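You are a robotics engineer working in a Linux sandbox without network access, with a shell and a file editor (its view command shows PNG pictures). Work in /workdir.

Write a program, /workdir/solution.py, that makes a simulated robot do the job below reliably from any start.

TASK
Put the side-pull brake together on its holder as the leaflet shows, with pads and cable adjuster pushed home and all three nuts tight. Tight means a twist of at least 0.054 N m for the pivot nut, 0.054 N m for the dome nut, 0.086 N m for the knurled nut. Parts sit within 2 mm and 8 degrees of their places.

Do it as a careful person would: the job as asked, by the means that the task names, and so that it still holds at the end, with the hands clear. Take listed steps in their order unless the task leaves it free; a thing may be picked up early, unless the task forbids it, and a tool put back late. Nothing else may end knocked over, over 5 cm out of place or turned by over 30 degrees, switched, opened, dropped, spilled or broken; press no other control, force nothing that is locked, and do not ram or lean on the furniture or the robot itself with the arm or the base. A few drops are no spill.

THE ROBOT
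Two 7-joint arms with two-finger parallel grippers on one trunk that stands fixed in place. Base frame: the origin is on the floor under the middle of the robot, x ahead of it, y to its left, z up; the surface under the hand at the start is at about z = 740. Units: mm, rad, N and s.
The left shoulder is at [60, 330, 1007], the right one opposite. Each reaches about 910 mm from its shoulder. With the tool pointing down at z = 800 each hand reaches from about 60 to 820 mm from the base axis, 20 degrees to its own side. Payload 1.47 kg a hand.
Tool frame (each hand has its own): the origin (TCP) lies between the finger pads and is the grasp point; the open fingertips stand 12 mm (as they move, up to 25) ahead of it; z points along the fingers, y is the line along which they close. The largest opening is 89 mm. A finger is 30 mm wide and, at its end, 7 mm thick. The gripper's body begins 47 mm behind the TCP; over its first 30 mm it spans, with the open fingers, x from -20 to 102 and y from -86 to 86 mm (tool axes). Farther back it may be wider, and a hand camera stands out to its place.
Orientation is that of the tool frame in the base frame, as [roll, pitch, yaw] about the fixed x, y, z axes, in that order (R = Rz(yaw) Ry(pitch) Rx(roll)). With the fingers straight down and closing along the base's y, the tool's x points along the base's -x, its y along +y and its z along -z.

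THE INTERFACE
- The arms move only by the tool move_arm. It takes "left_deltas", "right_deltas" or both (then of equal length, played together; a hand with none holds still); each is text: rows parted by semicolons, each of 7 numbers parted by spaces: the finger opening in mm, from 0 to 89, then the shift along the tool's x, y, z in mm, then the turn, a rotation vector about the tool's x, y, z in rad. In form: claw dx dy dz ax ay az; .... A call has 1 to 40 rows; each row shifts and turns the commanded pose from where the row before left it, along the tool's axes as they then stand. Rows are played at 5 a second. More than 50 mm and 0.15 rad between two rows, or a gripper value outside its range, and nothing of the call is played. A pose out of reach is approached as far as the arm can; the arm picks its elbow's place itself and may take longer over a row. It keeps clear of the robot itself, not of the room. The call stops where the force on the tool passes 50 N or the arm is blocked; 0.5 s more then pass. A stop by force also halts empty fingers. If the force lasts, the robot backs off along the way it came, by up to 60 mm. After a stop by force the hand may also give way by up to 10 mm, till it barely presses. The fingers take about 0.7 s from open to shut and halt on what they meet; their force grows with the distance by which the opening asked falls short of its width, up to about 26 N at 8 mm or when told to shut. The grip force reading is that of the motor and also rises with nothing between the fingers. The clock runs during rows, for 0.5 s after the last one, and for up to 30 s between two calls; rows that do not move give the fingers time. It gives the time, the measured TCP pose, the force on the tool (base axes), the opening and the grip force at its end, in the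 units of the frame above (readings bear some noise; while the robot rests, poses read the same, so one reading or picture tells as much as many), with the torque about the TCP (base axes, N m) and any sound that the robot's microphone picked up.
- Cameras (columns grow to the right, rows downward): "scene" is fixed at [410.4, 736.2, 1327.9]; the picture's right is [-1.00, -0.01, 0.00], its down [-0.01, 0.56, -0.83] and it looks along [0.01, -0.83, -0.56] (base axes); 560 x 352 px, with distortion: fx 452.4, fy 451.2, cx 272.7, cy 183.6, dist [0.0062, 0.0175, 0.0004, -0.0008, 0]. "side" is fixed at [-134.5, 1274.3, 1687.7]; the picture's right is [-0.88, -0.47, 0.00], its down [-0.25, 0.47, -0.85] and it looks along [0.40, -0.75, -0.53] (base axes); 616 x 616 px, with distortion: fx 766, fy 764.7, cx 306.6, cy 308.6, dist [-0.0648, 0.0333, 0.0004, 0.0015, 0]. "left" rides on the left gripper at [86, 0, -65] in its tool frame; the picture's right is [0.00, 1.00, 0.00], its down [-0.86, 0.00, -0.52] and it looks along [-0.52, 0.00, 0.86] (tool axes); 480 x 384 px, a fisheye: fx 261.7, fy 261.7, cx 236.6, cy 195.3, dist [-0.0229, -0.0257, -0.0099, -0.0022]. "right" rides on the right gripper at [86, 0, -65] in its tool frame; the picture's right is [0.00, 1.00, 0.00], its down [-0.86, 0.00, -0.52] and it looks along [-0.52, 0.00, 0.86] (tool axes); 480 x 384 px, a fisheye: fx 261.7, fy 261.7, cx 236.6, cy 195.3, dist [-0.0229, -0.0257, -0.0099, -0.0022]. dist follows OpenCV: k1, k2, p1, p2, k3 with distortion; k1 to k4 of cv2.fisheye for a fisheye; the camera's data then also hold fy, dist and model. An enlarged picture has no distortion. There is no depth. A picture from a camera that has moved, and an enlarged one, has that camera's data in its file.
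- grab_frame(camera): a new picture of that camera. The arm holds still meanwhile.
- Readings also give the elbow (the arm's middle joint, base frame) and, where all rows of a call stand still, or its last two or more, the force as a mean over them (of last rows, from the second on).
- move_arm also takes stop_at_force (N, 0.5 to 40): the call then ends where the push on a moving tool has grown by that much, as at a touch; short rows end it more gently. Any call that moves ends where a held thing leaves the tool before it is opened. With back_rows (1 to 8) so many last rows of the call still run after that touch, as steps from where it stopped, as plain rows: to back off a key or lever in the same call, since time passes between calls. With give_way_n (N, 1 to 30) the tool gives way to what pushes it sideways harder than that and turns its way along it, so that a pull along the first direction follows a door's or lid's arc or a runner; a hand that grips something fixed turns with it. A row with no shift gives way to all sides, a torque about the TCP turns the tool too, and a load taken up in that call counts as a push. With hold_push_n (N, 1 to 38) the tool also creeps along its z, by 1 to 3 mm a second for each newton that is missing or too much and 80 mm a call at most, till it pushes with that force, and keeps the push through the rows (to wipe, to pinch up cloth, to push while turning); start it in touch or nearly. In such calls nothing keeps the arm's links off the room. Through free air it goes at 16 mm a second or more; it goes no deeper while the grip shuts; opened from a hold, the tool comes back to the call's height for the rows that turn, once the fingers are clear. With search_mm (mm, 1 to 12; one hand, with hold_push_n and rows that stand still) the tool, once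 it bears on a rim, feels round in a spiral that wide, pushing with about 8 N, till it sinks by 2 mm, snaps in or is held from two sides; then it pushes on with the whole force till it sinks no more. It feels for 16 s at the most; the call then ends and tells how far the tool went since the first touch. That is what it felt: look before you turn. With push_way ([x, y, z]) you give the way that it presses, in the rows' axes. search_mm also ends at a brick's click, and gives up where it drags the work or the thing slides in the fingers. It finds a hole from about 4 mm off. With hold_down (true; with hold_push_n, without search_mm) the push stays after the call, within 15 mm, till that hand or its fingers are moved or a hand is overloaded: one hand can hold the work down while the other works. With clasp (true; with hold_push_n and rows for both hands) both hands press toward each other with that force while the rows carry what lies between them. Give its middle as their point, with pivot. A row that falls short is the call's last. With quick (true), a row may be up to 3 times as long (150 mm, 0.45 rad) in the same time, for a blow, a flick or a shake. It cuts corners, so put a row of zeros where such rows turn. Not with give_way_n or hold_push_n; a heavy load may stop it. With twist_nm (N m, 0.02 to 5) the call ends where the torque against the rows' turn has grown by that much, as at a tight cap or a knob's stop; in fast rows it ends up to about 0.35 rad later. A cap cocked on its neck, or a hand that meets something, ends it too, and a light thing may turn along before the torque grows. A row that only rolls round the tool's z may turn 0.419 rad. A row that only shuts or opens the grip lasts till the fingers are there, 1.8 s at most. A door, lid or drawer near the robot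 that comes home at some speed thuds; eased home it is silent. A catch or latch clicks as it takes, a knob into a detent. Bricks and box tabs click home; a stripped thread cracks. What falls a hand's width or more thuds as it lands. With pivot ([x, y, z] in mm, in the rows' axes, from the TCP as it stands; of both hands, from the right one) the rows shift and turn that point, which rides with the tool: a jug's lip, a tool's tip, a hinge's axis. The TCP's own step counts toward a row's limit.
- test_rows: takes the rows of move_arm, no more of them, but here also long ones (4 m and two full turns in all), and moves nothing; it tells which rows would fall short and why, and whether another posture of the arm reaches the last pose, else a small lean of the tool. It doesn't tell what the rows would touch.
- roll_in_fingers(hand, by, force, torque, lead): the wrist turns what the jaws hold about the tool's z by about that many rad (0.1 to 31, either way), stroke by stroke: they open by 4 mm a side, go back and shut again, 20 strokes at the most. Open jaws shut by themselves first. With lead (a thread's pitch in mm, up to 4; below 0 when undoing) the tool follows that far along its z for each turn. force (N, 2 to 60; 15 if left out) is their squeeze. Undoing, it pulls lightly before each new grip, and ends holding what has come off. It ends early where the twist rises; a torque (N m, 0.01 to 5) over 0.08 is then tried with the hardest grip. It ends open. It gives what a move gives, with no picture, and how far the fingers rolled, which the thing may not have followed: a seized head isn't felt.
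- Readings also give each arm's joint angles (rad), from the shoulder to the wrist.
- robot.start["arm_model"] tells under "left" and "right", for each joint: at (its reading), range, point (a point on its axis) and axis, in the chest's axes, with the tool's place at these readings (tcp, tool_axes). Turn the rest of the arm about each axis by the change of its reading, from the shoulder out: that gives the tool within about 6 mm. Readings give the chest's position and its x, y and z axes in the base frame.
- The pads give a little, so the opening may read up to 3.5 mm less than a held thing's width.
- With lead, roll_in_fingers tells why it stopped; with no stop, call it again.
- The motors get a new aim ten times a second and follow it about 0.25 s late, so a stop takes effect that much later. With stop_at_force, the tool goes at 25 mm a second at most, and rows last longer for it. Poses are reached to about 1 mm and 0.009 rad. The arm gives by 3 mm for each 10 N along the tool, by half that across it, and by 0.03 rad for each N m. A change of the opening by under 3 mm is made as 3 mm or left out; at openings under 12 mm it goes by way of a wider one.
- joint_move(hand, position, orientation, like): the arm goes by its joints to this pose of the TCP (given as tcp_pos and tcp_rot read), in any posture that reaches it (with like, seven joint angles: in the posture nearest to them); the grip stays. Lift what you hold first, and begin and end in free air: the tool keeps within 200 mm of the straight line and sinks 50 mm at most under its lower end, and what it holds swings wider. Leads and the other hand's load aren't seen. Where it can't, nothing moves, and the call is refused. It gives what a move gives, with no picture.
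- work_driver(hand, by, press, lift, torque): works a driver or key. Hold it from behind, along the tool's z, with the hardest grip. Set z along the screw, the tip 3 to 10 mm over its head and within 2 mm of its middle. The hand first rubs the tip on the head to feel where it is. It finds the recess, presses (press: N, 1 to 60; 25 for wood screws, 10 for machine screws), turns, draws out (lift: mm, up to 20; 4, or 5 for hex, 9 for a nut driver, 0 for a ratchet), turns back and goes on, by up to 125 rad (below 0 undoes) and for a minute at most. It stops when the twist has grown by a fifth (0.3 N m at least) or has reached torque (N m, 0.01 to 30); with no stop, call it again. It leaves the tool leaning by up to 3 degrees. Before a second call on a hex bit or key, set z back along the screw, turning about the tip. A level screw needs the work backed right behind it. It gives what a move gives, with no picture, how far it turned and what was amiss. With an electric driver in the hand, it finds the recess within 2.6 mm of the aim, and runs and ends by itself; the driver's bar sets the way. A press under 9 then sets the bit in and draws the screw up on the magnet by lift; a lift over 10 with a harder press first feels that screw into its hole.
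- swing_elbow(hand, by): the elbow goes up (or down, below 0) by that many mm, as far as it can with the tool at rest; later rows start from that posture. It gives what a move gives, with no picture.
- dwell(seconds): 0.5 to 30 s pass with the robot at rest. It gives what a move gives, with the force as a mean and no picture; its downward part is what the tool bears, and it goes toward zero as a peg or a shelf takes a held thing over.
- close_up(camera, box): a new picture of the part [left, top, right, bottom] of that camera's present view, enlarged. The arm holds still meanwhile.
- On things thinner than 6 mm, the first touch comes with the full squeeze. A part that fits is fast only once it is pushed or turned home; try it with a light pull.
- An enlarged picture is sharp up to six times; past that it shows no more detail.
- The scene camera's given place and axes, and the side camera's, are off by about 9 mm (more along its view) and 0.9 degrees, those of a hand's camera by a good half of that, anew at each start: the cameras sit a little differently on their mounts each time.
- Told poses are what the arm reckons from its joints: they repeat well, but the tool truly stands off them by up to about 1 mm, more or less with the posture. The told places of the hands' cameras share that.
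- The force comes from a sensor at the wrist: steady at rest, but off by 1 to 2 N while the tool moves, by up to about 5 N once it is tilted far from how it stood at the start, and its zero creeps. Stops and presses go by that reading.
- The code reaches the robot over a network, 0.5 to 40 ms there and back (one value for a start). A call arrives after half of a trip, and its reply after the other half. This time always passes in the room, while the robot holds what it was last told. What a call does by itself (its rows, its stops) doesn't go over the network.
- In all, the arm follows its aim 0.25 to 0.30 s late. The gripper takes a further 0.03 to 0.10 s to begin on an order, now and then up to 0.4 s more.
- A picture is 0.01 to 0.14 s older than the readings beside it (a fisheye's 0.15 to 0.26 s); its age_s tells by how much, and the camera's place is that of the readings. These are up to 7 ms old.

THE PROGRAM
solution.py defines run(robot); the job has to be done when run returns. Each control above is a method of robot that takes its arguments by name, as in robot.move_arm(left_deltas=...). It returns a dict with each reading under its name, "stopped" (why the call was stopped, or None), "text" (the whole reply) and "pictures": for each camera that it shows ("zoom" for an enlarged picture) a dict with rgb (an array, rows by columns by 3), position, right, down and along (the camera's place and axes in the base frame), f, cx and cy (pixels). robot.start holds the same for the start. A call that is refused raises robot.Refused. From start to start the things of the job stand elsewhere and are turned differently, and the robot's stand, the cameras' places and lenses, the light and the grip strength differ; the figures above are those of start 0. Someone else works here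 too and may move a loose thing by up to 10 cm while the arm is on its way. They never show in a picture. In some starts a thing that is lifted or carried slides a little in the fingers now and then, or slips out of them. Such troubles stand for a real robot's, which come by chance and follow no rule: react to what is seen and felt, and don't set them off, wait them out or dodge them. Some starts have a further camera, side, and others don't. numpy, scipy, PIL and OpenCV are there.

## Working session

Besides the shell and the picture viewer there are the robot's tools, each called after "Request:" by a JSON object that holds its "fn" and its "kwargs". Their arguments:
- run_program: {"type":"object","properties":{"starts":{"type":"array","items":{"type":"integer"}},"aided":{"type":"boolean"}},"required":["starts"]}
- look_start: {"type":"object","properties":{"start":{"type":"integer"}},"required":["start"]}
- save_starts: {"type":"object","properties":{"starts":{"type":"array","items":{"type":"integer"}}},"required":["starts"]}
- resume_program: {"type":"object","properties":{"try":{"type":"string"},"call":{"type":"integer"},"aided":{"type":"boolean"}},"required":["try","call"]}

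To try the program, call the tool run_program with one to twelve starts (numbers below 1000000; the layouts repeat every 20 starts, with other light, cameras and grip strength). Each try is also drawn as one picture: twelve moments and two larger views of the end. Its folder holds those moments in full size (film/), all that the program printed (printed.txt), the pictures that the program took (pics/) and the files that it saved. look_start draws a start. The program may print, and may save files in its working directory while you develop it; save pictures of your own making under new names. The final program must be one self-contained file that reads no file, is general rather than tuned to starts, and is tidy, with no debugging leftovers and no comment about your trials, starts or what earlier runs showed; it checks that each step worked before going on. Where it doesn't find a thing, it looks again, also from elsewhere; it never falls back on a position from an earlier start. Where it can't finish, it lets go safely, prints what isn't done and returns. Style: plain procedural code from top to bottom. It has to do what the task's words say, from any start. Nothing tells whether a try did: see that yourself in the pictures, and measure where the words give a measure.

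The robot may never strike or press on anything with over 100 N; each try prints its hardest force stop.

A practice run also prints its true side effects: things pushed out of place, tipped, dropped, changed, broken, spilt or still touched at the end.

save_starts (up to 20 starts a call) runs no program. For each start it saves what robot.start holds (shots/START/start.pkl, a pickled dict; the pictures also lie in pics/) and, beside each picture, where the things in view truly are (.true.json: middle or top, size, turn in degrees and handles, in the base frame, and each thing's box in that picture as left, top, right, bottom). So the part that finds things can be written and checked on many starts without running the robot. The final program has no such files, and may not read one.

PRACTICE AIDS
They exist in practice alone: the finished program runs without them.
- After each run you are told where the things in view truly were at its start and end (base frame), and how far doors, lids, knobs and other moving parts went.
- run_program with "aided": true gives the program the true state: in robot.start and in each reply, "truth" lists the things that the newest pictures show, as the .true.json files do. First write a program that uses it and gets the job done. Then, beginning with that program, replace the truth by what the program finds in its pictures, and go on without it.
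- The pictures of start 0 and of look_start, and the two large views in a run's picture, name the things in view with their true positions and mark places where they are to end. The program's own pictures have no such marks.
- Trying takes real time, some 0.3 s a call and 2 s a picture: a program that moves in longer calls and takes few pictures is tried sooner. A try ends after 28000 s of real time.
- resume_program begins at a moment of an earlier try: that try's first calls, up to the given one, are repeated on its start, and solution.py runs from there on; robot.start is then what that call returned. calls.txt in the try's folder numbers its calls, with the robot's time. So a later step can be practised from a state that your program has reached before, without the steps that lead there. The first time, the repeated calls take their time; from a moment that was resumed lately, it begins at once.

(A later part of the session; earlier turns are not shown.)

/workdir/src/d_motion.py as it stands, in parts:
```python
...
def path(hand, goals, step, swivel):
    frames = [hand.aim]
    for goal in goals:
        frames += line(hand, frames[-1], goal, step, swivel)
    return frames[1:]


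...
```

```bash
cd /workdir; for s in 302 305 308 309 310 312 315 316 317 318; do echo == $s $(grep "closed 1[56]" runs/045_start$s/log.txt | tail -1); awk '/PLAN fitting_plans knurled/{f=1} f' runs/045_start$s/log.txt | grep -E "wrench|TIGHT" | awk 'NF>12 || /TIGHT/' | cut -c1-120; done
```

```text
== 302 927 closed 16.0 16 22.1 [-0.1 -0.9 -0.3]
1081   wrench [-0.02  0.02  0.03  0.05  0.07  0.05  0.05  0.04  0.04  0.05  0.05  0.07  0.05  0.07  0.06] 0.172 16.0
1097   wrench [-0.02  0.05  0.05  0.06  0.04  0.05  0.06  0.04  0.03  0.03  0.09  0.09  0.08  0.07  0.06] 0.172 16.0
1114   wrench [-0.01  0.03  0.06  0.05  0.05  0.06  0.08  0.05  0.06  0.02  0.09  0.08  0.06  0.07  0.06] 0.172 16.0
1130   wrench [0.   0.02 0.02 0.05 0.07 0.03 0.05 0.06 0.04 0.05 0.05 0.06 0.08 0.1  0.07] 0.172 16.0
1147   wrench [-0.01  0.05  0.02  0.04  0.03  0.04  0.05  0.05  0.05  0.04  0.05  0.06  0.06  0.06  0.07] 0.172 16.0
1163   wrench [-0.01  0.06  0.01  0.02  0.03  0.05  0.06  0.07  0.05  0.04  0.04  0.04  0.04  0.07  0.1 ] 0.172 16.0
1180   wrench [-0.01  0.05  0.05  0.01  0.04  0.02  0.07  0.05  0.04  0.03  0.04  0.04  0.06  0.06  0.06] 0.172 16.0
1197   wrench [-0.01  0.05  0.03  0.02  0.02  0.    0.05  0.04  0.05  0.05  0.04  0.05  0.05  0.05  0.06] 0.172 15.6
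1213   wrench [0.   0.07 0.05 0.05 0.03 0.01 0.06 0.06 0.05 0.06 0.07 0.04 0.03 0.07 0.08] 0.172 15.6
1230   wrench [0.02 0.06 0.03 0.05 0.01 0.02 0.06 0.07 0.05 0.04 0.05 0.05 0.05 0.06 0.07] 0.172 15.6
1247   wrench [-0.04  0.07  0.06  0.05  0.01  0.    0.05  0.06  0.05  0.05  0.07  0.06  0.07  0.06  0.07] 0.172 15.6
1263   wrench [-0.01  0.09  0.05  0.01  0.03  0.03  0.05  0.07  0.08 -0.01  0.06  0.06  0.05  0.06  0.07] 0.172 15.6
1280   wrench [0.   0.08 0.07 0.05 0.05 0.04 0.05 0.06 0.07 0.05 0.05 0.06 0.06 0.06 0.08] 0.172 15.6
1296   wrench [0.   0.06 0.07 0.07 0.04 0.02 0.04 0.04 0.06 0.06 0.06 0.06 0.06 0.05 0.07] 0.172 15.6
1313   wrench [-0.01  0.1   0.06  0.06  0.07  0.03  0.04  0.03  0.07  0.07  0.06  0.05  0.07  0.05  0.06] 0.172 15.6
1329   wrench [0.02 0.09 0.09 0.06 0.04 0.02 0.04 0.05 0.05 0.07 0.08 0.06 0.06 0.07 0.07] 0.172 16.0
1346   wrench [0.   0.09 0.07 0.07 0.05 0.04 0.04 0.05 0.05 0.06 0.06 0.06 0.07 0.06 0.07] 0.172 16.0
1362   wrench [0.   0.07 0.08 0.08 0.06 0.04 0.04 0.05 0.04 0.06 0.08 0.06 0.07 0.07 0.06] 0.172 16.0
1379   wrench [0.01 0.11 0.1  0.06 0.07 0.04 0.03 0.05 0.04 0.06 0.05 0.06 0.07 0.07 0.05] 0.172 16.0
1379 TIGHT knurled nut 0.1 turns 8.18 0
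== 305 888 closed 15.9 16 26.2 [ 0.5 0. -0.5]
1051   wrench [-0.07  0.07  0.1   0.04  0.05  0.08  0.05  0.06  0.1   0.07  0.12  0.08  0.05  0.05  0.05] 0.172 15.9
1068   wrench [-0.01  0.1   0.08  0.05  0.06  0.05  0.05  0.06  0.07  0.06  0.07  0.06  0.08  0.05  0.08] 0.172 15.5
1083   wrench [0.01 0.1  0.09 0.08 0.05 0.04 0.06 0.04 0.05 0.04 0.07 0.05 0.07 0.07 0.05] 0.172 15.9
1099   wrench [-0.01  0.08  0.1   0.06  0.01  0.05  0.05  0.05  0.05  0.07  0.07  0.04  0.07  0.02  0.07] 0.172 15.9
1115   wrench [-0.01  0.12  0.07  0.09  0.03  0.07  0.04  0.04  0.07  0.05  0.07  0.08  0.07  0.08  0.08] 0.172 15.9
1131   wrench [0.01 0.08 0.07 0.11 0.09 0.08 0.03 0.03 0.05 0.04 0.05 0.06 0.06 0.06 0.08] 0.172 15.9
1147   wrench [-0.04  0.08  0.11  0.1   0.08  0.1   0.06  0.06  0.04  0.02  0.08  0.07  0.1   0.08  0.08] 0.172 15.9
1147 TIGHT knurled nut 0.1 turns 7.0 0
== 308 932 closed 16.0 16 28.0 [ 0.2 -0.1 -0.2]
1082   wrench [0.01 0.06 0.07 0.06 0.06 0.07 0.06 0.06 0.09 0.07 0.08 0.06 0.06 0.03 0.04] 0.172 15.6
1099   wrench [0.   0.06 0.04 0.07 0.05 0.06 0.05 0.09 0.08 0.09 0.08 0.09 0.07 0.02 0.04] 0.172 16.0
1115   wrench [-0.01  0.07  0.06  0.06  0.06  0.07  0.04  0.06  0.09  0.09  0.11  0.08  0.08  0.07  0.04] 0.172 16.0
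1132   wrench [0.04 0.07 0.08 0.05 0.07 0.08 0.07 0.05 0.09 0.07 0.08 0.08 0.08 0.05 0.04] 0.172 16.0
1148   wrench [0.   0.05 0.07 0.08 0.07 0.05 0.07 0.07 0.06 0.09 0.09 0.11 0.07 0.07 0.06] 0.172 16.0
1164   wrench [-0.01  0.04  0.08  0.06  0.04  0.08  0.07  0.08  0.07  0.06  0.07  0.11  0.1   0.1   0.07] 0.172 16.0
1164 TIGHT knurled nut 0.1 turns 6.79 0
== 309 872 closed 16.0 16 20.8 [ 0.7 -0.6 -0.3]
1036   wrench [0.11 0.07 0.12 0.06 0.05 0.04 0.05 0.04 0.07 0.06 0.06 0.05 0.04 0.03 0.05] 0.172 16.0
1036 TIGHT knurled nut 0.11 turns 6.28 0
== 310 1031 closed 15.6 16 28.1 [ 0.1 -0.1 0.3]
1182   wrench [-0.08  0.05  0.05  0.04  0.09  0.05  0.03  0.06  0.04  0.05  0.09  0.08  0.09  0.06  0.07] 0.172 16.0
1198   wrench [-0.01  0.05  0.03  0.04  0.03  0.09  0.05  0.05  0.05  0.02  0.04  0.05  0.08  0.08  0.09] 0.172 16.0
1214   wrench [0.02 0.08 0.03 0.06 0.05 0.06 0.05 0.09 0.07 0.09 0.06 0.07 0.06 0.06 0.08] 0.172 15.6
1230   wrench [-0.01  0.09  0.05  0.04  0.01  0.05  0.06  0.08  0.06  0.07  0.09  0.07  0.05  0.07  0.08] 0.172 15.6
1246   wrench [-0.01  0.09  0.04  0.05  0.02  0.05  0.05  0.05  0.06  0.04  0.07  0.06  0.08  0.01  0.08] 0.172 15.6
1263   wrench [0.   0.09 0.09 0.09 0.06 0.05 0.04 0.06 0.06 0.06 0.07 0.08 0.07 0.07 0.07] 0.172 15.6
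1279   wrench [0.   0.1  0.12 0.09 0.07 0.05 0.02 0.05 0.06 0.08 0.07 0.07 0.07 0.08 0.06] 0.172 16.0
1279 TIGHT knurled nut 0.1 turns 6.88 0
== 312 981 closed 15.7 16 28.1 [-0.1 0.2 0.1]
1133   wrench [0.04 0.08 0.07 0.09 0.1  0.07 0.07 0.09 0.05 0.04 0.03 0.05 0.05 0.06 0.06] 0.172 16.0
1150   wrench [-0.01  0.06  0.09  0.06  0.1   0.08  0.08  0.07  0.06  0.04  0.06  0.05  0.06  0.08  0.04] 0.172 16.0
1167   wrench [0.   0.09 0.08 0.08 0.08 0.09 0.1  0.09 0.07 0.06 0.05 0.05 0.07 0.07 0.07] 0.172 16.0
1183   wrench [0.   0.06 0.04 0.07 0.07 0.08 0.02 0.08 0.07 0.06 0.01 0.04 0.06 0.06 0.07] 0.172 16.0
1200   wrench [0.03 0.07 0.05 0.05 0.05 0.06 0.06 0.1  0.08 0.08 0.05 0.06 0.04 0.04 0.04] 0.172 15.7
1216   wrench [-0.02  0.06  0.07  0.08  0.07  0.1   0.09  0.12  0.09  0.07  0.06  0.05  0.03  0.05  0.07] 0.172 15.7
1216 TIGHT knurled nut 0.1 turns 6.8 0
== 315 958 closed 15.9 16 20.7 [-0.3 -0.1 0.9]
1136   wrench [-0.02  0.05  0.07  0.03  0.04  0.05  0.03  0.04  0.06  0.04  0.06  0.06  0.05  0.08  0.07] 0.172 15.7
1152   wrench [0.   0.09 0.05 0.06 0.03 0.03 0.06 0.05 0.08 0.07 0.03 0.05 0.05 0.03 0.07] 0.172 15.7
1168   wrench [0.   0.09 0.07 0.07 0.03 0.03 0.02 0.03 0.05 0.05 0.05 0.06 0.06 0.07 0.06] 0.172 15.9
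1184   wrench [0.02 0.08 0.08 0.07 0.06 0.03 0.05 0.04 0.05 0.05 0.06 0.06 0.06 0.05 0.05] 0.172 15.9
1200   wrench [-0.01  0.08  0.04  0.06  0.04  0.03  0.05  0.05  0.04  0.05  0.05  0.07  0.06  0.07  0.06] 0.172 15.9
1216   wrench [-0.01  0.07  0.09  0.07  0.02  0.04  0.04  0.05  0.01  0.07  0.06  0.06  0.05  0.06  0.03] 0.172 15.9
1232   wrench [-0.03  0.09  0.09  0.08  0.06  0.04  0.05  0.05  0.05  0.01  0.07  0.07  0.08  0.07  0.06] 0.172 15.9
1248   wrench [0.   0.07 0.09 0.   0.06 0.07 0.02 0.   0.03 0.05 0.06 0.07 0.06 0.08 0.07] 0.172 15.9
1263   wrench [-0.04  0.07  0.09  0.08  0.04  0.08  0.07  0.06  0.04  0.05  0.05  0.07  0.06  0.07  0.05] 0.172 15.9
1280   wrench [0.02 0.06 0.03 0.09 0.08 0.07 0.07 0.   0.05 0.04 0.05 0.05 0.1  0.06 0.07] 0.172 15.9
1295   wrench [-0.01  0.07  0.09  0.07  0.06  0.09  0.05 -0.01  0.02  0.03  0.04  0.06  0.07  0.06  0.06] 0.172 15.9
1311   wrench [0.01 0.07 0.03 0.06 0.08 0.06 0.06 0.05 0.04 0.05 0.05 0.08 0.07 0.08 0.08] 0.172 15.9
1327   wrench [0.01 0.06 0.08 0.07 0.09 0.09 0.06 0.03 0.03 0.03 0.04 0.05 0.07 0.02 0.06] 0.172 15.9
1343   wrench [-0.01  0.06  0.08  0.08  0.09  0.08  0.08  0.07  0.04  0.04  0.05  0.07  0.06  0.07  0.07] 0.172 15.9
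1359   wrench [0.02 0.07 0.09 0.09 0.07 0.08 0.08 0.05 0.03 0.03 0.02 0.07 0.06 0.08 0.08] 0.172 15.9
1375   wrench [0.   0.06 0.07 0.07 0.08 0.09 0.03 0.07 0.03 0.04 0.06 0.05 0.06 0.08 0.08] 0.172 15.9
1391   wrench [0.03 0.06 0.08 0.06 0.09 0.08 0.07 0.09 0.07 0.04 0.05 0.06 0.08 0.09 0.08] 0.172 15.9
1391 TIGHT knurled nut 0.09 turns 8.29 0
== 316 980 closed 16.0 16 27.9 [ 0.7 -0.1 0.4]
1136   wrench [0.   0.1  0.15 0.12 0.12 0.11 0.11 0.09 0.08 0.05 0.07 0.04 0.08 0.09 0.11] 0.172 16.0
1136 TIGHT knurled nut 0.12 turns 6.16 0
== 317 865 closed 15.7 16 28.2 [ 0.1 0. -0.4]
1021   wrench [-0.01  0.09  0.07  0.06  0.05  0.06  0.05  0.03  0.07  0.08  0.07  0.06  0.09  0.07  0.12] 0.172 15.7
1037   wrench [0.   0.09 0.09 0.08 0.06 0.05 0.06 0.07 0.08 0.07 0.07 0.06 0.09 0.07 0.09] 0.172 15.7
1053   wrench [-0.01  0.12  0.11  0.09  0.08  0.07  0.07  0.04  0.07  0.09  0.08  0.09  0.08  0.07  0.08] 0.172 16.0
1053 TIGHT knurled nut 0.11 turns 6.56 0
== 318 936 closed 15.7 16 28.3 [0.6 0.4 0.3]
1086   wrench [0.   0.14 0.12 0.1  0.07 0.07 0.05 0.04 0.08 0.09 0.09 0.09 0.09 0.12 0.09] 0.172 16.0
1086 TIGHT knurled nut 0.12 turns 6.29 0
```

```bash
cd /workdir; for d in runs/044_start207 runs/044_start209; do echo == $d; awk '/PLAN fitting_plans knurled/{f=1} f' $d/log.txt | cut -c1-170 | grep -v "  back" | awk '/  on tool/{n++; if(n%4) next} {print}' | sed -n '24,62p'; done
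```

```text
== runs/044_start207
522  before wrench tool -212.4 twist 0.03 w 16.0 F 24.5 truth [(-55.0, 798.0)]
524   wrench [-0.02  0.    0.  ] 0.106 16.0
524  after wrench tool -218.0 twist 0.05 w 16.0 F 24.7 truth [(-60.0, 798.0)]
528 stroke False 20.7 2.2 [-0.2 -1.2  0. ] 0.0 16.0 
533 stroke False 21.9 2.0 [-0.2  0.2  0. ] -0.01 16.0 
537 stroke False 23.1 1.8 [-0.4 -0.2  0. ] -0.01 16.0 
542 stroke False 24.2 1.6 [ 0.2 -0.1 -0.2] -0.01 16.0 
546 stroke False 25.4 1.5 [-0.1 -0.1 -0.4] -0.01 16.0 
551 stroke False 26.6 1.3 [ 0.  -0.2 -0.2] 0.01 16.0 
555 stroke False 27.8 1.1 [-0.4  0.7 -0.1] -0.01 16.0 
559 stroke False 29.0 0.9 [-0.4  0.4 -0.1] -0.01 16.0 
563 stroke False 30.2 0.7 [-0.3  0.  -0.4] -0.01 16.0 
568 stroke False 31.3 0.5 [-0.1  0.6 -0.4] -0.01 16.0 
572 stroke False 32.5 0.3 [-0.6  0.5  2.1] -0.01 16.0 
576 stroke False 33.7 0.1 [-0.6  0.  -0.2] -0.01 16.0 
580 stroke False 34.9 0 [-0.1  0.3 -0.1] -0.01 16.0 
585 stroke False 36.0 0 [ 0.3 -1.3  0.2] 0.0 16.0 
589 stroke True 37.2 0 [-1.4  0.1 -0.1] -0.04 15.6 stopped in row 5 (right hand): the torque grew by the amount asked; th
589  before wrench tool -183.5 twist 0.0 w 15.6 F 24.8 truth [(54.0, 795.0)]
600   wrench [-0.04  0.04  0.03  0.04  0.03  0.06  0.06  0.05  0.07  0.05  0.07  0.06  0.06] 0.106 16.0
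600  after wrench tool -217.9 twist 0.1 w 16.0 F 25.0 truth [(36.0, 795.0)]
604 stroke True 38.4 0 [-0.9  1.   1.1] -0.11 16.0 stopped in row 4 (right hand): the torque grew by the amount asked; th
604  before wrench tool -159.9 twist -0.07 w 16.0 F 24.5 truth [(37.0, 795.0)]
618   wrench [-0.11  0.08  0.06  0.09  0.09  0.07  0.07  0.07  0.07  0.1   0.08  0.09  0.08  0.05  0.07] 0.106 16.0
618  after wrench tool -200.0 twist 0.11 w 16.0 F 24.4 truth [(31.0, 795.0)]
622 stroke False 39.4 0 [ 0.2 -0.2  0.5] 0.05 16.0 
622  before wrench tool -214.2 twist 0.09 w 16.0 F 25.2 truth [(29.0, 795.0)]
624   wrench [0.05 0.06 0.09] 0.1 16.0
624  after wrench tool -220.0 twist 0.13 w 16.0 F 24.8 truth [(29.0, 795.0)]
628 stroke False 40.7 0 [-1.   0.1  0.1] 0.06 16.0 
628  before wrench tool -214.2 twist 0.1 w 16.0 F 24.4 truth [(28.0, 795.0)]
630   wrench [0.06 0.08 0.08] 0.1 16.0
630  after wrench tool -220.0 twist 0.12 w 16.0 F 24.5 truth [(28.0, 795.0)]
635 stroke False 41.9 0 [-0.1  0.2 -0.1] 0.08 16.0 
635  before wrench tool -214.3 twist 0.12 w 16.0 F 25.0 truth [(27.0, 795.0)]
637   wrench [0.08 0.08 0.08] 0.1 16.0
637  after wrench tool -220.1 twist 0.12 w 16.0 F 24.8 truth [(27.0, 795.0)]
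642 stroke False 43.2 0 [ 0.1  1.1 -0.2] 0.07 16.0 
642  before wrench tool -214.3 twist 0.12 w 16.0 F 24.8 truth [(27.0, 795.0)]
== runs/044_start209
416 stroke False 9.5 3.7 [-0.5 -0.5 -0.5] 0.0 15.9 
420 stroke False 10.6 3.5 [ 0.  -0.5 -0.2] 0.0 15.9 
424 stroke False 11.8 3.3 [ 0.  -0.8 -0.2] 0.02 15.9 
429 stroke False 13.0 3.2 [ 0.4 -1.4  0.1] -0.01 15.9 
433 stroke False 14.2 3.0 [-0.1 -1.3 -0.1] 0.0 15.7 
437 stroke False 15.4 2.8 [ 0.3 -1.1  0. ] 0.0 15.7 
442 stroke False 16.6 2.6 [ 0.6 -2.   0.1] 0.02 15.7 
446 stroke False 17.8 2.4 [-0.2 -2.   0.2] 0.0 15.7 
450 stroke False 19.0 2.2 [-0.8 -1.6 -0.2] 0.0 15.7 
454 stroke False 20.2 2.0 [ 0.5 -1.6  0. ] 0.01 15.7 
459 stroke False 21.4 1.8 [ 0.7 -1.7  0.3] 0.01 15.7 
463 stroke False 22.5 1.6 [ 0.3 -1.5 -0.2] -0.02 15.7 
467 stroke False 23.7 1.5 [ 0.1  0.1 -0.2] -0.01 15.7 
471 stroke False 24.9 1.3 [-0.7 -1.6  0.2] -0.03 15.7 
476 stroke False 26.1 1.1 [-0.4 -2.1 -0.2] -0.01 15.9 
480 stroke False 27.2 0.9 [-0.1 -2.   0. ] -0.01 15.9 
484 stroke False 28.4 0.7 [ 0.8 -1.9 -0.1] 0.0 15.9 
488 stroke False 29.5 0.5 [-0.8 -1.8  0.4] -0.03 15.9 
493 stroke False 30.7 0.3 [-0.3 -1.4 -0.2] -0.02 15.9 
497 stroke False 31.9 0.1 [ 0.2 -0.9  0. ] 0.0 15.9 
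501 stroke True 33.1 0 [-0.4  0.1  0. ] -0.03 15.9 stopped in row 5 (right hand): the torque grew by the amount asked; th
501  before wrench tool -195.5 twist -0.01 w 15.9 F 27.7 truth [(112.0, 796.0)]
506   wrench [-0.03 -0.02 -0.01 -0.02 -0.03 -0.01] 0.106 15.9
506  after wrench tool -209.8 twist 0.01 w 15.9 F 27.6 truth [(97.0, 795.0)]
510 stroke False 34.2 0 [ 0.6 -1.8 -0.2] -0.01 15.9 
514 stroke False 35.4 0 [-0.2 -2.6  0.3] -0.01 15.9 
518 stroke False 36.6 0 [ 0.8 -2.  -0.2] 0.01 15.9 
522 stroke True 37.8 0 [-1.9 -0.6  0.2] -0.1 15.9 stopped in row 4 (right hand): the torque grew by the amount asked; th
522  before wrench tool -185.0 twist -0.08 w 15.9 F 27.9 truth [(-118.0, 795.0)]
527   wrench [-0.1   0.02  0.02  0.02  0.03  0.04] 0.106 15.7
527  after wrench tool -199.3 twist 0.06 w 15.7 F 27.9 truth [(-122.0, 795.0)]
531 stroke False 38.7 0 [0.6 1.  0.2] 0.06 15.9 
531  before wrench tool -214.2 twist 0.07 w 15.9 F 27.2 truth [(-131.0, 795.0)]
533   wrench [0.06 0.09 0.08] 0.106 15.9
533  after wrench tool -219.9 twist 0.09 w 15.9 F 28.0 truth [(-132.0, 795.0)]
537 stroke True 40.0 0 [-2.2  0.1  0.6] -0.1 15.9 stopped in row 5 (right hand): the torque grew by the amount asked; th
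537  before wrench tool -189.5 twist -0.1 w 15.9 F 27.6 truth [(-130.0, 795.0)]
548   wrench [-0.1   0.06  0.1   0.06  0.06  0.08  0.07  0.03  0.09  0.09  0.11  0.07] 0.106 15.9
548  after wrench tool -218.2 twist 0.07 w 15.9 F 27.8 truth [(-134.0, 795.0)]
```

```bash
cd /workdir; grep -h -A0 "wrench" runs/045_*/log.txt | grep " 0.114 " | awk 'NF>=9' | grep -E "0\.(09|1)" | cut -c1-140 | head -40; cat start0/pics/000_right.json | head -30; python3 -c "
import json
d=json.load(open('shots/0/pics/000_scene.true.json')) if __import__('os').path.exists('shots/0/pics/000_scene.true.json') else None
print(str(d)[:1500])"; ls shots/0 shots/0/pics
```

```text
465   wrench [-0.01  0.01  0.01  0.    0.01  0.01] 0.114 9.9
530   wrench [-0.01  0.01  0.02  0.01  0.01  0.01] 0.114 9.9
540   wrench [-0.04  0.07  0.05  0.09  0.05  0.08  0.14  0.13] 0.114 10.5
600   wrench [-0.   -0.02 -0.02 -0.   -0.02 -0.  ] 0.114 9.9
628   wrench [-0.01  0.   -0.02 -0.02 -0.01 -0.02] 0.114 9.9
640   wrench [ 0.   -0.02  0.   -0.01 -0.01 -0.02] 0.114 9.9
671   wrench [ 0.03  0.12  0.09  0.1   0.08  0.06  0.05  0.06  0.03  0.02  0.02  0.   -0.03 -0.03 -0.03] 0.114 11.2
470   wrench [-0.02  0.    0.   -0.   -0.   -0.  ] 0.114 10.0
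520   wrench [-0.02  0.    0.   -0.01  0.    0.  ] 0.114 10.0
562   wrench [-0.02  0.03  0.05  0.06  0.05  0.03  0.03  0.03  0.02  0.05  0.06  0.07  0.06  0.04  0.02] 0.114 5.6
597   wrench [-0.02 -0.   -0.   -0.    0.    0.  ] 0.114 10.0
605   wrench [-0.07  0.06  0.12  0.07  0.13] 0.114 10.4
711   wrench [-0.06  0.04  0.05  0.11  0.13  0.07  0.12] 0.114 10.8
513   wrench [0.   0.01 0.01 0.01 0.01 0.01] 0.114 10.0
522   wrench [-0.01  0.01  0.01  0.01  0.02  0.02] 0.114 10.0
540   wrench [-0.03  0.01  0.05  0.07  0.06  0.06  0.09  0.08  0.12  0.13] 0.114 10.4
662   wrench [ 0.03  0.13  0.09  0.1   0.11  0.08  0.09  0.04  0.04  0.02  0.02 -0.01 -0.01 -0.03 -0.07] 0.114 10.7
588   wrench [-0.07  0.07  0.04  0.09  0.09  0.08  0.16  0.14] 0.114 10.3
700   wrench [-0.05  0.04  0.04  0.03  0.06  0.02 -0.03  0.02  0.04  0.05  0.04  0.06  0.06  0.05  0.06] 0.114 9.9
509   wrench [-0.02  0.    0.    0.    0.    0.  ] 0.114 10.1
655   wrench [0.   0.04 0.04 0.07 0.07 0.06 0.07 0.12 0.1  0.13] 0.114 10.7
547   wrench [-0.01  0.02  0.02  0.    0.01  0.01] 0.114 10.0
563   wrench [-0.01  0.    0.01  0.02  0.    0.01] 0.114 10.0
593   wrench [ 0.    0.01  0.01  0.01 -0.01  0.03] 0.114 10.0
604   wrench [-0.01  0.    0.    0.    0.   -0.01] 0.114 10.0
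614   wrench [-0.02  0.    0.    0.    0.    0.  ] 0.114 10.0
626   wrench [-0.02  0.   -0.01  0.    0.    0.  ] 0.114 10.0
719   wrench [ 0.   -0.    0.    0.   -0.    0.02] 0.114 10.0
751   wrench [-0.07  0.07  0.06  0.07  0.04] 0.114 10.0
803   wrench [-0.02  0.01 -0.01  0.  ] 0.114 10.1
850   wrench [-0.02 -0.    0.   -0.   -0.    0.  ] 0.114 10.1
863   wrench [-0.07  0.05  0.07  0.08  0.08  0.08  0.15  0.13] 0.114 10.5
954   wrench [-0.01  0.   -0.01  0.01  0.01  0.  ] 0.114 10.1
590   wrench [-0.01  0.    0.    0.01  0.01  0.  ] 0.114 10.1
605   wrench [-0.01  0.01  0.01  0.01  0.    0.  ] 0.114 10.1
698   wrench [0.   0.   0.01 0.   0.01 0.  ] 0.114 10.1
718   wrench [-0.01  0.    0.01  0.    0.    0.01] 0.114 10.1
734   wrench [-0.07  0.04  0.05  0.06  0.1   0.05  0.11  0.11  0.19  0.12] 0.114 10.8
545   wrench [-0.02  0.    0.   -0.    0.   -0.  ] 0.114 10.0
563   wrench [-0.02  0.    0.   -0.01 -0.01  0.  ] 0.114 10.0
{"position": [359.0, -122.1, 1061.1], "right": [-0.0018, 1.0, 0.0004], "down": [0.856, 0.0013, 0.5171], "along": [0.5171, 0.0012, -0.856], "f": 261.7, "cx": 236.6, "cy": 195.3, "fy": 261.7, "dist": [-0.0229, -0.0257, -0.0099, -0.0022], "model": "fisheye", "age_s": 0.221}{'time_s': 0.0, 'things': [{'name': 'pivot spacer', 'centre': [577.0, 272.0, 753.0], 'size': [18.0, 18.0, 8.0], 'yaw': 47.0, 'tilt': 0, 'foot_top_z': [749.0, 757.0], 'box': [156, 312, 169, 324]}, {'name': 'return spring', 'centre': [585.0, 170.0, 760.0], 'size': [60.0, 44.0, 6.0], 'yaw': -90.0, 'tilt': 0, 'foot_top_z': [757.0, 763.0], 'box': [154, 258, 183, 281]}, {'name': 'brass washer', 'centre': [520.0, 245.0, 758.0], 'size': [17.0, 17.0, 2.0], 'yaw': -90.0, 'tilt': 0, 'foot_top_z': [757.0, 759.0], 'box': [196, 299, 206, 308]}, {'name': 'red brake arm', 'centre': [573.0, -228.0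, 752.0], 'size': [102.0, 69.0, 34.0], 'yaw': 42.0, 'tilt': 8, 'foot_top_z': [728.0, 776.0], 'box': [182, 151, 227, 167]}, {'name': 'nylon washer', 'centre': [520.0, 200.0, 758.0], 'size': [17.0, 17.0, 2.0], 'yaw': -90.0, 'tilt': 0, 'foot_top_z': [757.0, 759.0], 'box': [199, 280, 209, 287]}, {'name': 'silver brake arm', 'centre': [426.0, -145.0, 765.0], 'size': [72.0, 96.0, 34.0], 'yaw': -99.0, 'tilt': 1, 'foot_top_z': [748.0, 783.0], 'box': [239, 161, 284, 181]}, {'name': 'brass washer', 'centre': [520.0, 155.0, 758.0], 'size': [17.0, 17.0, 2.0], 'yaw': -90.0, 'tilt': 0, 'foot_top_z': [757.0, 759.0], 'box': [202, 261, 212, 269]}, {'name': 'brake pad', 'centre': [332.0, -48.0, 761.0], 'size': [13.0, 12.0, 42.0], 'yaw': 128.0, 'tilt': 0, 'foot_top_z': [740.0, 782.0], 'box': [300, 189, 310, 209]}, {'name': 'brake pad', 'centre': [437.0, 95.0, 770.0], 'size': [13.0, 12.0, 42.0], 'yaw': 28.0, 'tilt': 0, 
shots/0:
pics
start.pkl

shots/0/pics:
000_left.json
000_left.png
000_left.true.json
000_right.json
000_right.png
000_right.true.json
000_scene.json
000_scene.png
000_scene.true.json
000_side.json
000_side.png
000_side.true.json
```

```bash
cd /workdir; grep -n -i "leaflet" src/c_models.py src/f_find.py | head -30; sed -n '/def leaflet_at/,/^def /p' src/*.py; python3 - <<'E'
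import pickle
d=pickle.load(open('shots/0/start.pkl','rb'))
for j in d['arm_model']['left']['joints'] if isinstance(d['arm_model']['left'],dict) and 'joints' in d['arm_model']['left'] else [d['arm_model']['left']]: print(j)
E
grep -h "unwound\|cannot change" runs/045_*/log.txt | cut -c1-150
```

```text
src/c_models.py:85:LEAFLET = mesh([prism([(0, 0), (193, 0), (147, 265)], -210, 210, turn(X, np.pi / 2))])
src/c_models.py:148:def leaflet_at(points, margin):
src/c_models.py:149:    """The height of the leaflet's stand, grown by a margin, under points; till it is seen it counts as endless."""
src/c_models.py:150:    T = shift(BOARD[1] + 32) if world.leaflet is None else world.leaflet
src/c_models.py:152:    within = (np.abs(y) < 214 + margin) | (world.leaflet is None)
src/f_find.py:186:    if world.leaflet is not None:
src/f_find.py:187:        known.append((LEAFLET, site_in(hand, view) @ world.leaflet))
src/f_find.py:199:    return [(share[v, u] * (0.4 if leaflet_at(p, 4) > -BOARD_THICK else 1), p) for (v, u), p in zip(peaks, points)
src/f_find.py:237:def find_leaflet(views):
src/f_find.py:238:    """Notes where the leaflet stands, from the edges of its bright face."""
src/f_find.py:241:        return [(view, LEAFLET, site_in(hand, view) @ T, own_fingers(hand, view)) for hand, view in views]
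src/f_find.py:249:    note("leaflet", q.round(2), round(quality, 2), [round(r[1], 2) for r in rough])
src/f_find.py:251:        world.leaflet = shift(q[0], q[1], -BOARD_THICK) @ turn(Z, q[2])
def leaflet_at(points, margin):
    """The height of the leaflet's stand, grown by a margin, under points; till it is seen it counts as endless."""
    T = shift(BOARD[1] + 32) if world.leaflet is None else world.leaflet
    x, y = np.moveaxis((points[..., :2] - T[:2, 3]) @ T[:2, :2], -1, 0)
    within = (np.abs(y) < 214 + margin) | (world.leaflet is None)
    return np.where(within, np.minimum((x + margin) * 1.8, 265 + margin), -90) - BOARD_THICK


# ---------------------------------------------------------------- the hand

DOWN = frame(R=np.diag([-1.0, 1.0, -1.0]))
LENS = frame((86.5, 0, -65), np.c_[Y, unit((-0.8557, 0, -0.5175)), unit((-0.5175, 0, 0.8557))])


def tip(opening):
{'at': [0.90949, -0.61383, -0.49236, 2.1293, -0.27768, 1.56835, -2.64295], 'range': [[-3.05433, 3.05433], [-2.02458, 2.05949], [-3.05433, 3.05433], [-0.05236, 3.15905], [-3.05433, 3.05433], [-1.65806, 3.10669], [-3.05433, 3.05433]], 'point': [[60.0, 330.0, 0.0], [60.0, 330.0, 0.0], [-43.6, 463.2, 239.5], [-0.8, 448.6, 266.2], [310.5, 303.8, 339.8], [310.5, 303.8, 339.8], [377.3, 267.7, 242.8]], 'axis': [[0.0, 0.0, -1.0], [0.7892, 0.6141, 0.0], [0.3537, -0.4546, -0.8174], [0.4581, 0.8462, -0.2723], [-0.879, 0.4768, 0.0027], [0.4768, 0.879, 0.0018], [-0.0007, -0.0017, 1.0]], 'slides': [False, False, False, False, False, False, False], 'tcp': [377.4, 267.9, 93.0], 'tool_axes': [[-1.0, -0.0016, -0.0007], [-0.0016, 1.0, 0.0017], [0.0007, 0.0017, -1.0]]}
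328 unwound left [0.143, -0.693, -0.492, 2.47, -0.316, 1.316, -2.306] 
330 unwound left [0.546, 0.007, -0.047, 1.936, -0.002, 1.199, -1.641] 
163 unwound left [0.145, -0.691, -0.494, 2.47, -0.319, 1.314, -2.307] 
165 unwound left [0.588, 0.012, -0.093, 1.932, 0.003, 1.201, -1.648] 
164 unwound left [0.143, -0.689, -0.49, 2.471, -0.318, 1.314, -2.302] 
167 unwound left [0.59, 0.012, -0.089, 1.932, -0.003, 1.199, -1.639] 
254 unwound left [0.147, -0.693, -0.496, 2.471, -0.319, 1.316, -2.306] 
256 unwound left [0.548, 0.007, -0.051, 1.936, 0.002, 1.197, -1.646] 
173 TROUBLE the left arm cannot change its posture: it found no way there; nothing moved
200 unwound left [0.143, -0.696, -0.492, 2.471, -0.318, 1.316, -2.304] 
201 unwound left [0.6, 0.017, -0.096, 1.923, -0.003, 1.206, -1.634] 
656 unwound left [0.145, -0.691, -0.496, 2.471, -0.318, 1.312, -2.307] 
658 unwound left [0.55, 0.01, -0.047, 1.936, 0.002, 1.194, -1.639] 
1022 unwound left [0.145, -0.696, -0.494, 2.473, -0.319, 1.314, -2.304] 
1025 unwound left [0.55, 0.01, -0.051, 1.932, 0.003, 1.201, -1.642] 
161 unwound left [0.143, -0.695, -0.492, 2.473, -0.316, 1.312, -2.309] 
163 unwound left [0.599, 0.007, -0.099, 1.936, 0.0, 1.199, -1.641] 
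434 unwound right [0.143, -0.695, -0.492, 2.471, -0.318, 1.314, -2.311] 
437 unwound right [0.545, 0.01, -0.047, 1.932, 0.0, 1.199, -1.641] 
6 unwound left [0.141, -0.695, -0.49, 2.471, -0.319, 1.314, -2.306] 
```

```bash
cd /workdir; cat src/f_find.py
```

```text
# ---------------------------------------------------------------- finding parts

def ramp(value, none, full):
    return np.clip((value - none) / (full - none), 0, 1)


def likeness(hand, view, colour):
    """How much each pixel looks like a colour, judged against the board's colour."""
    if colour not in view:
        light, red, yellow = np.moveaxis(chroma(view["rgb"]) - hand.board, 2, 0)
        warm = red + yellow
        not_blue = ramp(warm, -0.85, -0.68)
        if colour == "red":
            share = ramp(red - 0.5 * yellow, 0.25, 0.5)
        elif colour == "brass":
            share = ramp(yellow - 0.5 * np.abs(red), 0.04, 0.22)
        elif colour == "grey":
            share = ramp(warm, -0.12, -0.32) * not_blue * ramp(red, 0.1, 0) * ramp(light, -0.45, -0.05)
        else:
            share = np.minimum(ramp(warm, -0.05, -0.22) * not_blue * ramp(light, -0.1, -0.35),
                               ramp(-light / 0.35 - warm / 0.2, 2.1, 4.0))
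        view[colour] = share.astype(np.float32)
    return view[colour]


def site_in(hand, view):
    return inv(view["cam"]) @ hand.site


def paint(canvas, view, shape, T, scale=1.0, corner=(0, 0)):
    """Fills the silhouette of a shape whose frame in the camera's frame is T."""
    for loft in shape:
        seen = apply(T, loft)
        if seen[..., 2].min() > 10:
            uv = np.round((project(view, seen) - corner) * scale * 8).astype(np.int32)
            for k in range(len(uv) - 1):
                cv2.fillConvexPoly(canvas, cv2.convexHull(uv[k:k + 2].reshape(-1, 2)), 1, cv2.LINE_8, 3)
    return canvas


def covers(hand, view, part, near, radius):
    """The things that may hide a part: the fingers, the holder and the parts within radius of a place."""
    C = site_in(hand, view)
    return own_fingers(hand, view) + [
        (p.model, C @ p.pose) for p in [world.holder] + world.parts if p is not part and p.pose is not None
        and np.linalg.norm(centre(p.model, p.pose) - near) < p.model["radius"] + radius]


def centre(model, T):
    return apply(T, model["middle"])


def unexplained(hand, view, colour, known):
    """The likeness of a colour, without the known things."""
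    mask = np.zeros(view["rgb"].shape[:2], np.uint8)
    for model, T in known:
        shape = model["shape"][1:] if model is HOLDER else model["shape"]
        paint(mask, view, shape, T)
    return likeness(hand, view, colour) * (1 - cv2.dilate(mask, np.ones((5, 5))))


def contrast_mask(inside, border):
    """Weights that give the mean within a silhouette less the mean just around it."""
    around = cv2.dilate(inside, cv2.getStructuringElement(cv2.MORPH_ELLIPSE, (2 * border + 1,) * 2)) - inside
    return (inside / max(inside.sum(), 1) - around / max(around.sum(), 1)).astype(np.float32)


def refine(hand, part, pose, views, spread, reaches=(8, 5, 3, 3), colour=None):
    """Fits a part's pose on the site to views; spread is along and about the site's axes."""
    middle = centre(part.model, pose)
    known = [covers(hand, view, part, middle, part.model["radius"] + 40) + [(SLAB, site_in(hand, view))]
             for view in views]

    def moved(q):
        return shift(*middle) @ nudge(q) @ shift(*-middle) @ pose

    def sights(q):
        return [(v, part.model, shift(*error) @ site_in(hand, v) @ moved(q), k)
                for v, k, error in zip(views, known, [(0, 0), *q[6:].reshape(-1, 2)])]

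    # Each further view is from another posture of the arm, with a small error of its own.
    spread = np.r_[spread, [0.6, 0.6] * (len(views) - 1)]
    q, quality = fit(sights, 0 * spread, spread, reaches, 7 if colour else 4, colour)
    return moved(q), quality


def colour_match(hand, part, pose, views):
    """How well a part's silhouette stands out in its colour, from about 0 to 1."""
    scores = []
    for view in views:
        T = site_in(hand, view) @ pose
        inside = paint(np.zeros(view["rgb"].shape[:2], np.uint8), view, part.model["painted"], T)
        weights = contrast_mask(inside, int(2 * view["f"] / np.linalg.norm(T[:3, 3])) + 1)
        known = covers(hand, view, part, centre(part.model, pose), part.model["radius"] + 40)
        scores.append((weights * unexplained(hand, view, COLOURS[part.kind], known)).sum())
    return float(np.mean(scores))


def judge(hand, part, pose, views, spread, reaches=(12, 8, 5, 3, 3)):
    """A fitted pose and a score of how well both the edges and the colour agree with it."""
    pose, quality = refine(hand, part, pose, views, spread, reaches)
    return pose, np.cbrt(quality ** 2 * max(colour_match(hand, part, pose, views), 0))


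def rough_poses(hand, part, views, guess, upset):
    """The best places near guess for each way in which a part may lie, best first."""
    model = part.model
    pitch, reach = model["radius"] / 20, 14 + model["radius"] / 3
    top = 50 if floor_at(guess) > 0 else 17
    steps = np.arange(-reach, reach, max(pitch, 1.0))
    grid = np.stack(np.meshgrid(guess[0] + steps, guess[1] + steps, np.arange(-10, top, max(pitch, 1.5))), -1)
    grid = grid.reshape(-1, 3)
    foot = np.r_[guess[:2], floor_at(guess)]
    afloat = 0 if part.kind in ARMS else 0.1 * ramp(np.abs(grid[:, 2] - floor_at(grid)), 1.5, 5)
    poses = []
    for T in resting_turns(part.kind, upset):
        low = apply(T, model["points"])[:, 2].min()
        poses.append(shift(*foot - np.r_[centre(model, T)[:2], low]) @ T)
    maps = []
    for view in views:
        C = site_in(hand, view)
        scale = np.linalg.norm(apply(C, foot)) / view["f"] / pitch
        offsets = np.round((project(view, apply(C, grid)) - project(view, apply(C, foot))) * scale).astype(int)
        first = offsets.min(0)
        corner = project(view, apply(C, foot + Z * min(model["radius"], 16))) - 36 / scale
        share = unexplained(hand, view, COLOURS[part.kind], covers(hand, view, part, foot, model["radius"] + 70))
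        share = cv2.GaussianBlur(share, (0, 0), 0.4 / scale)
        crop = cv2.warpAffine(share, np.c_[np.eye(2) * scale, -corner * scale - first],
                              [int(n) for n in offsets.max(0) - first + 72])
        maps.append((view, C, scale, corner, crop, offsets - first))
    found = []
    for T in poses:
        total = -afloat * len(views)
        for view, C, scale, corner, crop, offsets in maps:
            inside = paint(np.zeros((72, 72), np.uint8), view, model["painted"], C @ T, scale, corner)
            total = total + cv2.matchTemplate(crop, contrast_mask(inside, 3), cv2.TM_CCORR)[offsets[:, 1], offsets[:, 0]]
        found.append((total.max() / len(views), shift(*grid[total.argmax()] - foot) @ T))
    return sorted(found, key=lambda f: -f[0])


def clearance(part, pose):
    """How far a part is over the floor or the peg that it would rest on."""
    points = apply(pose, part.model["points"])
    gaps = [(points[:, 2] - floor_at(points)).min()]
    if any(np.linalg.norm(centre(part.model, pose)[:2] - peg) < 14 for peg in PEGS.values()):
        gaps += [points[:, 2].min() - PEG_TOP, points[:, 2].min() - PEG_TOP - 4]
    return min(gaps, key=abs)


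def recognise(hand, part, views, guess, upset=False):
    """The likeliest pose of a part near guess, and a score that is over about 0.45 where it is the part."""
    best, tried = (0.0, None), []
    for rough, pose in rough_poses(hand, part, views, guess, upset):
        face = 0 if part.kind in ARMS else tuple(pose[2, :3].round(1))
        if rough < 0.15 or tried.count(face) >= {"spring": 24, "red": 8, "silver": 8}.get(part.kind, 3):
            continue
        tried.append(face)
        if part.kind in ARMS:
            pose, _ = refine(hand, part, pose, views, (4, 4, 4, 0.2, 0.2, 0.2), (26, 18, 12, 8), COLOURS[part.kind])
        pose, score = judge(hand, part, pose, views, (3, 3, 3, 0.12, 0.12, 0.15), (14, 10, 7, 5, 3, 3))
        if part.kind not in ARMS:
            score *= 1 - 0.2 * ramp(abs(clearance(part, pose)), 2, 6)
        best = max(best, (score, pose), key=lambda b: b[0])
    return best


def settled(hand, part, pose, views):
    """The pose of a small part, made to rest exactly on what is under it and fitted again."""
    pose = righted(part.kind, pose)
    if part.kind in ARMS:
        return pose
    middle = centre(part.model, pose)
    upright = tilt(pose) < (0.06 if part.kind == "pad" else 0.14)
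    rest = shift(*middle) @ swing(pose[:3, 2], Z) @ shift(*-middle) @ pose if upright else pose
    gap, lean = clearance(part, rest), 1e-5 if upright else 0.05
    if abs(gap) > 3.5:
        return pose
    return refine(hand, part, raised(rest, -gap), views, (2, 2, 1e-3, lean, lean, 0.05))[0]


def blobs(hand, view, colour, radius):
    """Places (strength, point) where something of a colour and about this radius lies that isn't known yet."""
    known = covers(hand, view, None, np.zeros(3), 1000)
    if world.leaflet is not None:
        known.append((LEAFLET, site_in(hand, view) @ world.leaflet))
    per_mm = view["f"] / (view["cam"][2, 3] - hand.site[2, 3])

    def disc(mm):
        return cv2.getStructuringElement(cv2.MORPH_ELLIPSE, (int(mm * per_mm) | 1,) * 2)

    share = cv2.morphologyEx(unexplained(hand, view, colour, known), cv2.MORPH_OPEN, disc(2.5))
    share = share - cv2.morphologyEx(likeness(hand, view, colour), cv2.MORPH_OPEN, disc(28))
    size = min(0.45 * radius, 17)
    share = cv2.GaussianBlur(np.maximum(share, 0), (0, 0), size * per_mm) * max(size / 8, 1)
    peaks = np.argwhere((share >= cv2.dilate(share, disc(3 * size))) & (share > 0.12))
    points = apply(inv(hand.site), on_level(view, peaks[:, ::-1], hand.site[2, 3] + 5))
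    return [(share[v, u] * (0.4 if leaflet_at(p, 4) > -BOARD_THICK else 1), p) for (v, u), p in zip(peaks, points)
            if BOARD[0] - 68 < p[0] < BOARD[1] + 140 and 8 < min(u, v) and max(u, v) < len(share) - 8]


def nearest_hand(place):
    y = apply(world.hands[0].site, place)[1]
    return max(world.hands, key=lambda hand: hand.side * y + 100 * (hand is world.busy))


def examine(wanted, place, upset):
    """Looks closely at a place from several sides and takes note of the wanted part that lies there, if one does."""
    hand, views, results = nearest_hand(place), [], [(0.0, None, None, None)]
    half = max(part.model["radius"] for part in wanted) + 30
    kinds = {part.kind: part for part in reversed(wanted)}
    for yaws in ((0, 0.5, 3.1), (1.9, 1.5, 2.4, 1.1), (3.4, 3.0, 2.6, 0.9)):
        if view := go_look(hand, place, half, 220, yaws, 0.1):
            results += [(*recognise(hand, part, [other, view], place, rare), part, [other, view]) for other in views
                        for part in kinds.values() for rare in {False, upset and part.kind in ARMS}]
            views.append(view)
            note("examined", hand.name, place.round(), [(r[2].kind, round(r[0], 2)) for r in results[1:]], view["n"])
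        score, pose, part, pair = max(results, key=lambda r: r[0])
        if len(views) > 1 and not 0.26 < score < 0.58:
            break
    if score < 0.45:
        return
    rivals = {p.kind: p for p in world.parts if not p.fitted and COLOURS[p.kind] == COLOURS[part.kind]
              and p.kind not in (*kinds, *ARMS) and part.kind not in ARMS}
    if all(recognise(hand, rival, pair, place)[0] < score + 0.08 for rival in rivals.values()):
        part.pose = settled(hand, part, pose, pair)
        note("  found", part.name, apply(hand.site, centre(part.model, part.pose)).round(1), round(np.degrees(tilt(part.pose))))


def survey(hand, places=None, yaws=(0, 0.8, 1.6, 2.4, 3.1)):
    """Wide views of some places, or of the hand's half of the table."""
    places = places or [(x, hand.side * y, 0) for x, y in ((75, 90), (75, 280), (-125, 280), (-125, 90))]
    return [(hand, view) for view in (go_look(hand, place, 135, 340, yaws, 0.3) for place in places) if view]


def find_leaflet(views):
    """Notes where the leaflet stands, from the edges of its bright face."""
    def sights(q):
        T = shift(q[0], q[1], -BOARD_THICK) @ turn(Z, q[2])
        return [(view, LEAFLET, site_in(hand, view) @ T, own_fingers(hand, view)) for hand, view in views]

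    for hand, view in views:
        view["bright"] = ramp(chroma(view["rgb"])[..., 0] - hand.board[0], -0.6, 0.1).astype(np.float32)
    rough = [fit(sights, (x, y, 0), (20, 20, 0.1), (60, 40, 25, 12), 16, "bright")
             for x in (145, 175) for y in range(-120, 121, 40)]
    q = max(rough, key=lambda t: t[1])[0]
    q, quality = fit(sights, q, (5, 5, 0.02), (12, 8, 5, 3), 8)
    note("leaflet", q.round(2), round(quality, 2), [round(r[1], 2) for r in rough])
    if quality > 0.5:
        world.leaflet = shift(q[0], q[1], -BOARD_THICK) @ turn(Z, q[2])


def search(views, wanted, thorough=False):
    """Looks closely at whatever in the wide views might be one of the wanted parts."""
    for colour in ("brass", "black", "grey", "red"):
        seen = []
        while len(seen) < 5 and (missing := [p for p in wanted if p.pose is None and COLOURS[p.kind] == colour]):
            radii = {60 if p.kind in ARMS else min(p.model["radius"], 12) for p in missing}
            found = [(strength, point) for hand, view in views for radius in radii
                     for strength, point in blobs(hand, view, colour, radius)
                     if (thorough or strength > 0.25) and all(np.linalg.norm(point - p) > 14 for p in seen)]
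            if not found:
                break
            note("blobs", colour, [(round(s, 2), p[:2].round()) for s, p in sorted(found, key=lambda b: -b[0])[:4]])
            seen.append(max(found, key=lambda blob: blob[0])[1])
            examine(missing, seen[-1], thorough)


def seat_of(part):
    return part.carrier.pose @ part.seat


def off_seat(part, point):
    """How far a point is from the line along which a part goes onto its seat, and how far back along it."""
    offset = apply(inv(part.carrier.pose), point) - part.seat[:3, 3]
    return np.linalg.norm(np.cross(offset, part.back)), offset @ part.back


def on_its_way(part, pose):
    """Whether a part at this pose is already on its pin or in its slot."""
    aside, out = off_seat(part, pose[:3, 3])
    return aside < 2.5 and -3 < out < part.travel


def sight_fitted(hand, part, view, outs):
    """A score and the pose of a part on its pin or in its slot, tried at these distances from its seat."""
    tries = []
    for out in outs:
        for angle in (0, 0.35, 0.7) if part.kind in ("nut", "dome") else (0,):
            pose = part.carrier.pose @ shift(*part.back * out) @ part.seat @ turn(Z, angle)
            spread = np.r_[0.7 + 0.8 * part.back, 0.02, 0.08 if part.kind == "adjuster" else 0.02,
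                           0.15 if part.kind in NUTS else 0.03]
            pose, quality = refine(hand, part, pose, [view], spread, (12, 8, 5, 3, 3))
            inside = paint(np.zeros(view["rgb"].shape[:2], np.uint8), view, part.model["painted"], site_in(hand, view) @ pose)
            colour = (likeness(hand, view, COLOURS[part.kind]) * inside).sum() / max(inside.sum(), 1)
            tries.append((np.sqrt(quality * colour), pose))
    score, pose = max(tries, key=lambda t: t[0])
    note("seat", part.name, round(score, 2), (inv(seat_of(part)) @ pose)[:3, 3].round(2), np.degrees(rotvec(inv(seat_of(part)) @ pose)).round(1), view["n"])
    return score, pose


def look_at_seat(hand, part):
    """Looks for a part on or over its seat from up to two sides; None if it isn't there."""
    score, pose = 0, None
    for yaws in ((1.6, 1.1, 2.1), (0, 3.1, 0.5)):
        if score < 0.66 and (view := go_look(hand, centre(part.model, seat_of(part)), part.model["radius"] + 25, 170, yaws, 0.2)):
            score, pose = max((score, pose), sight_fitted(hand, part, view, np.arange(0, part.travel, 2.5)), key=lambda t: t[0])
    return pose if score > (0.52 if part.kind in ARMS + ("pad",) else 0.42) else None


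def locate(part):
    """Finds a part again: on its seat or close to where it last was, else anywhere on the table."""
    hands = world.hands
    if part.last is not None:
        hand = nearest_hand(part.last)
        hands = sorted(hands, key=lambda h: h is not hand)
        place = np.r_[part.last[:2], floor_at(part.last) + 5]
        if np.linalg.norm((part.last - centre(part.model, seat_of(part)))[:2]) < 30:
            part.pose = look_at_seat(hand, part)
        else:
            examine([part], place, True)
        if part.pose is None:
            search(survey(hand, [place]), [part], part.kind in ARMS)
    for yaws, thorough in (((0, 0.8, 1.6, 2.4, 3.1), part.kind in ARMS), ((2.4, 1.6, 3.1, 0.8), True)):
        for hand in hands:
            if part.pose is None:
                search(survey(hand, None, yaws), [part], thorough)
    if part.pose is None:
        raise Trouble(f"the {part.name} was not found")
```

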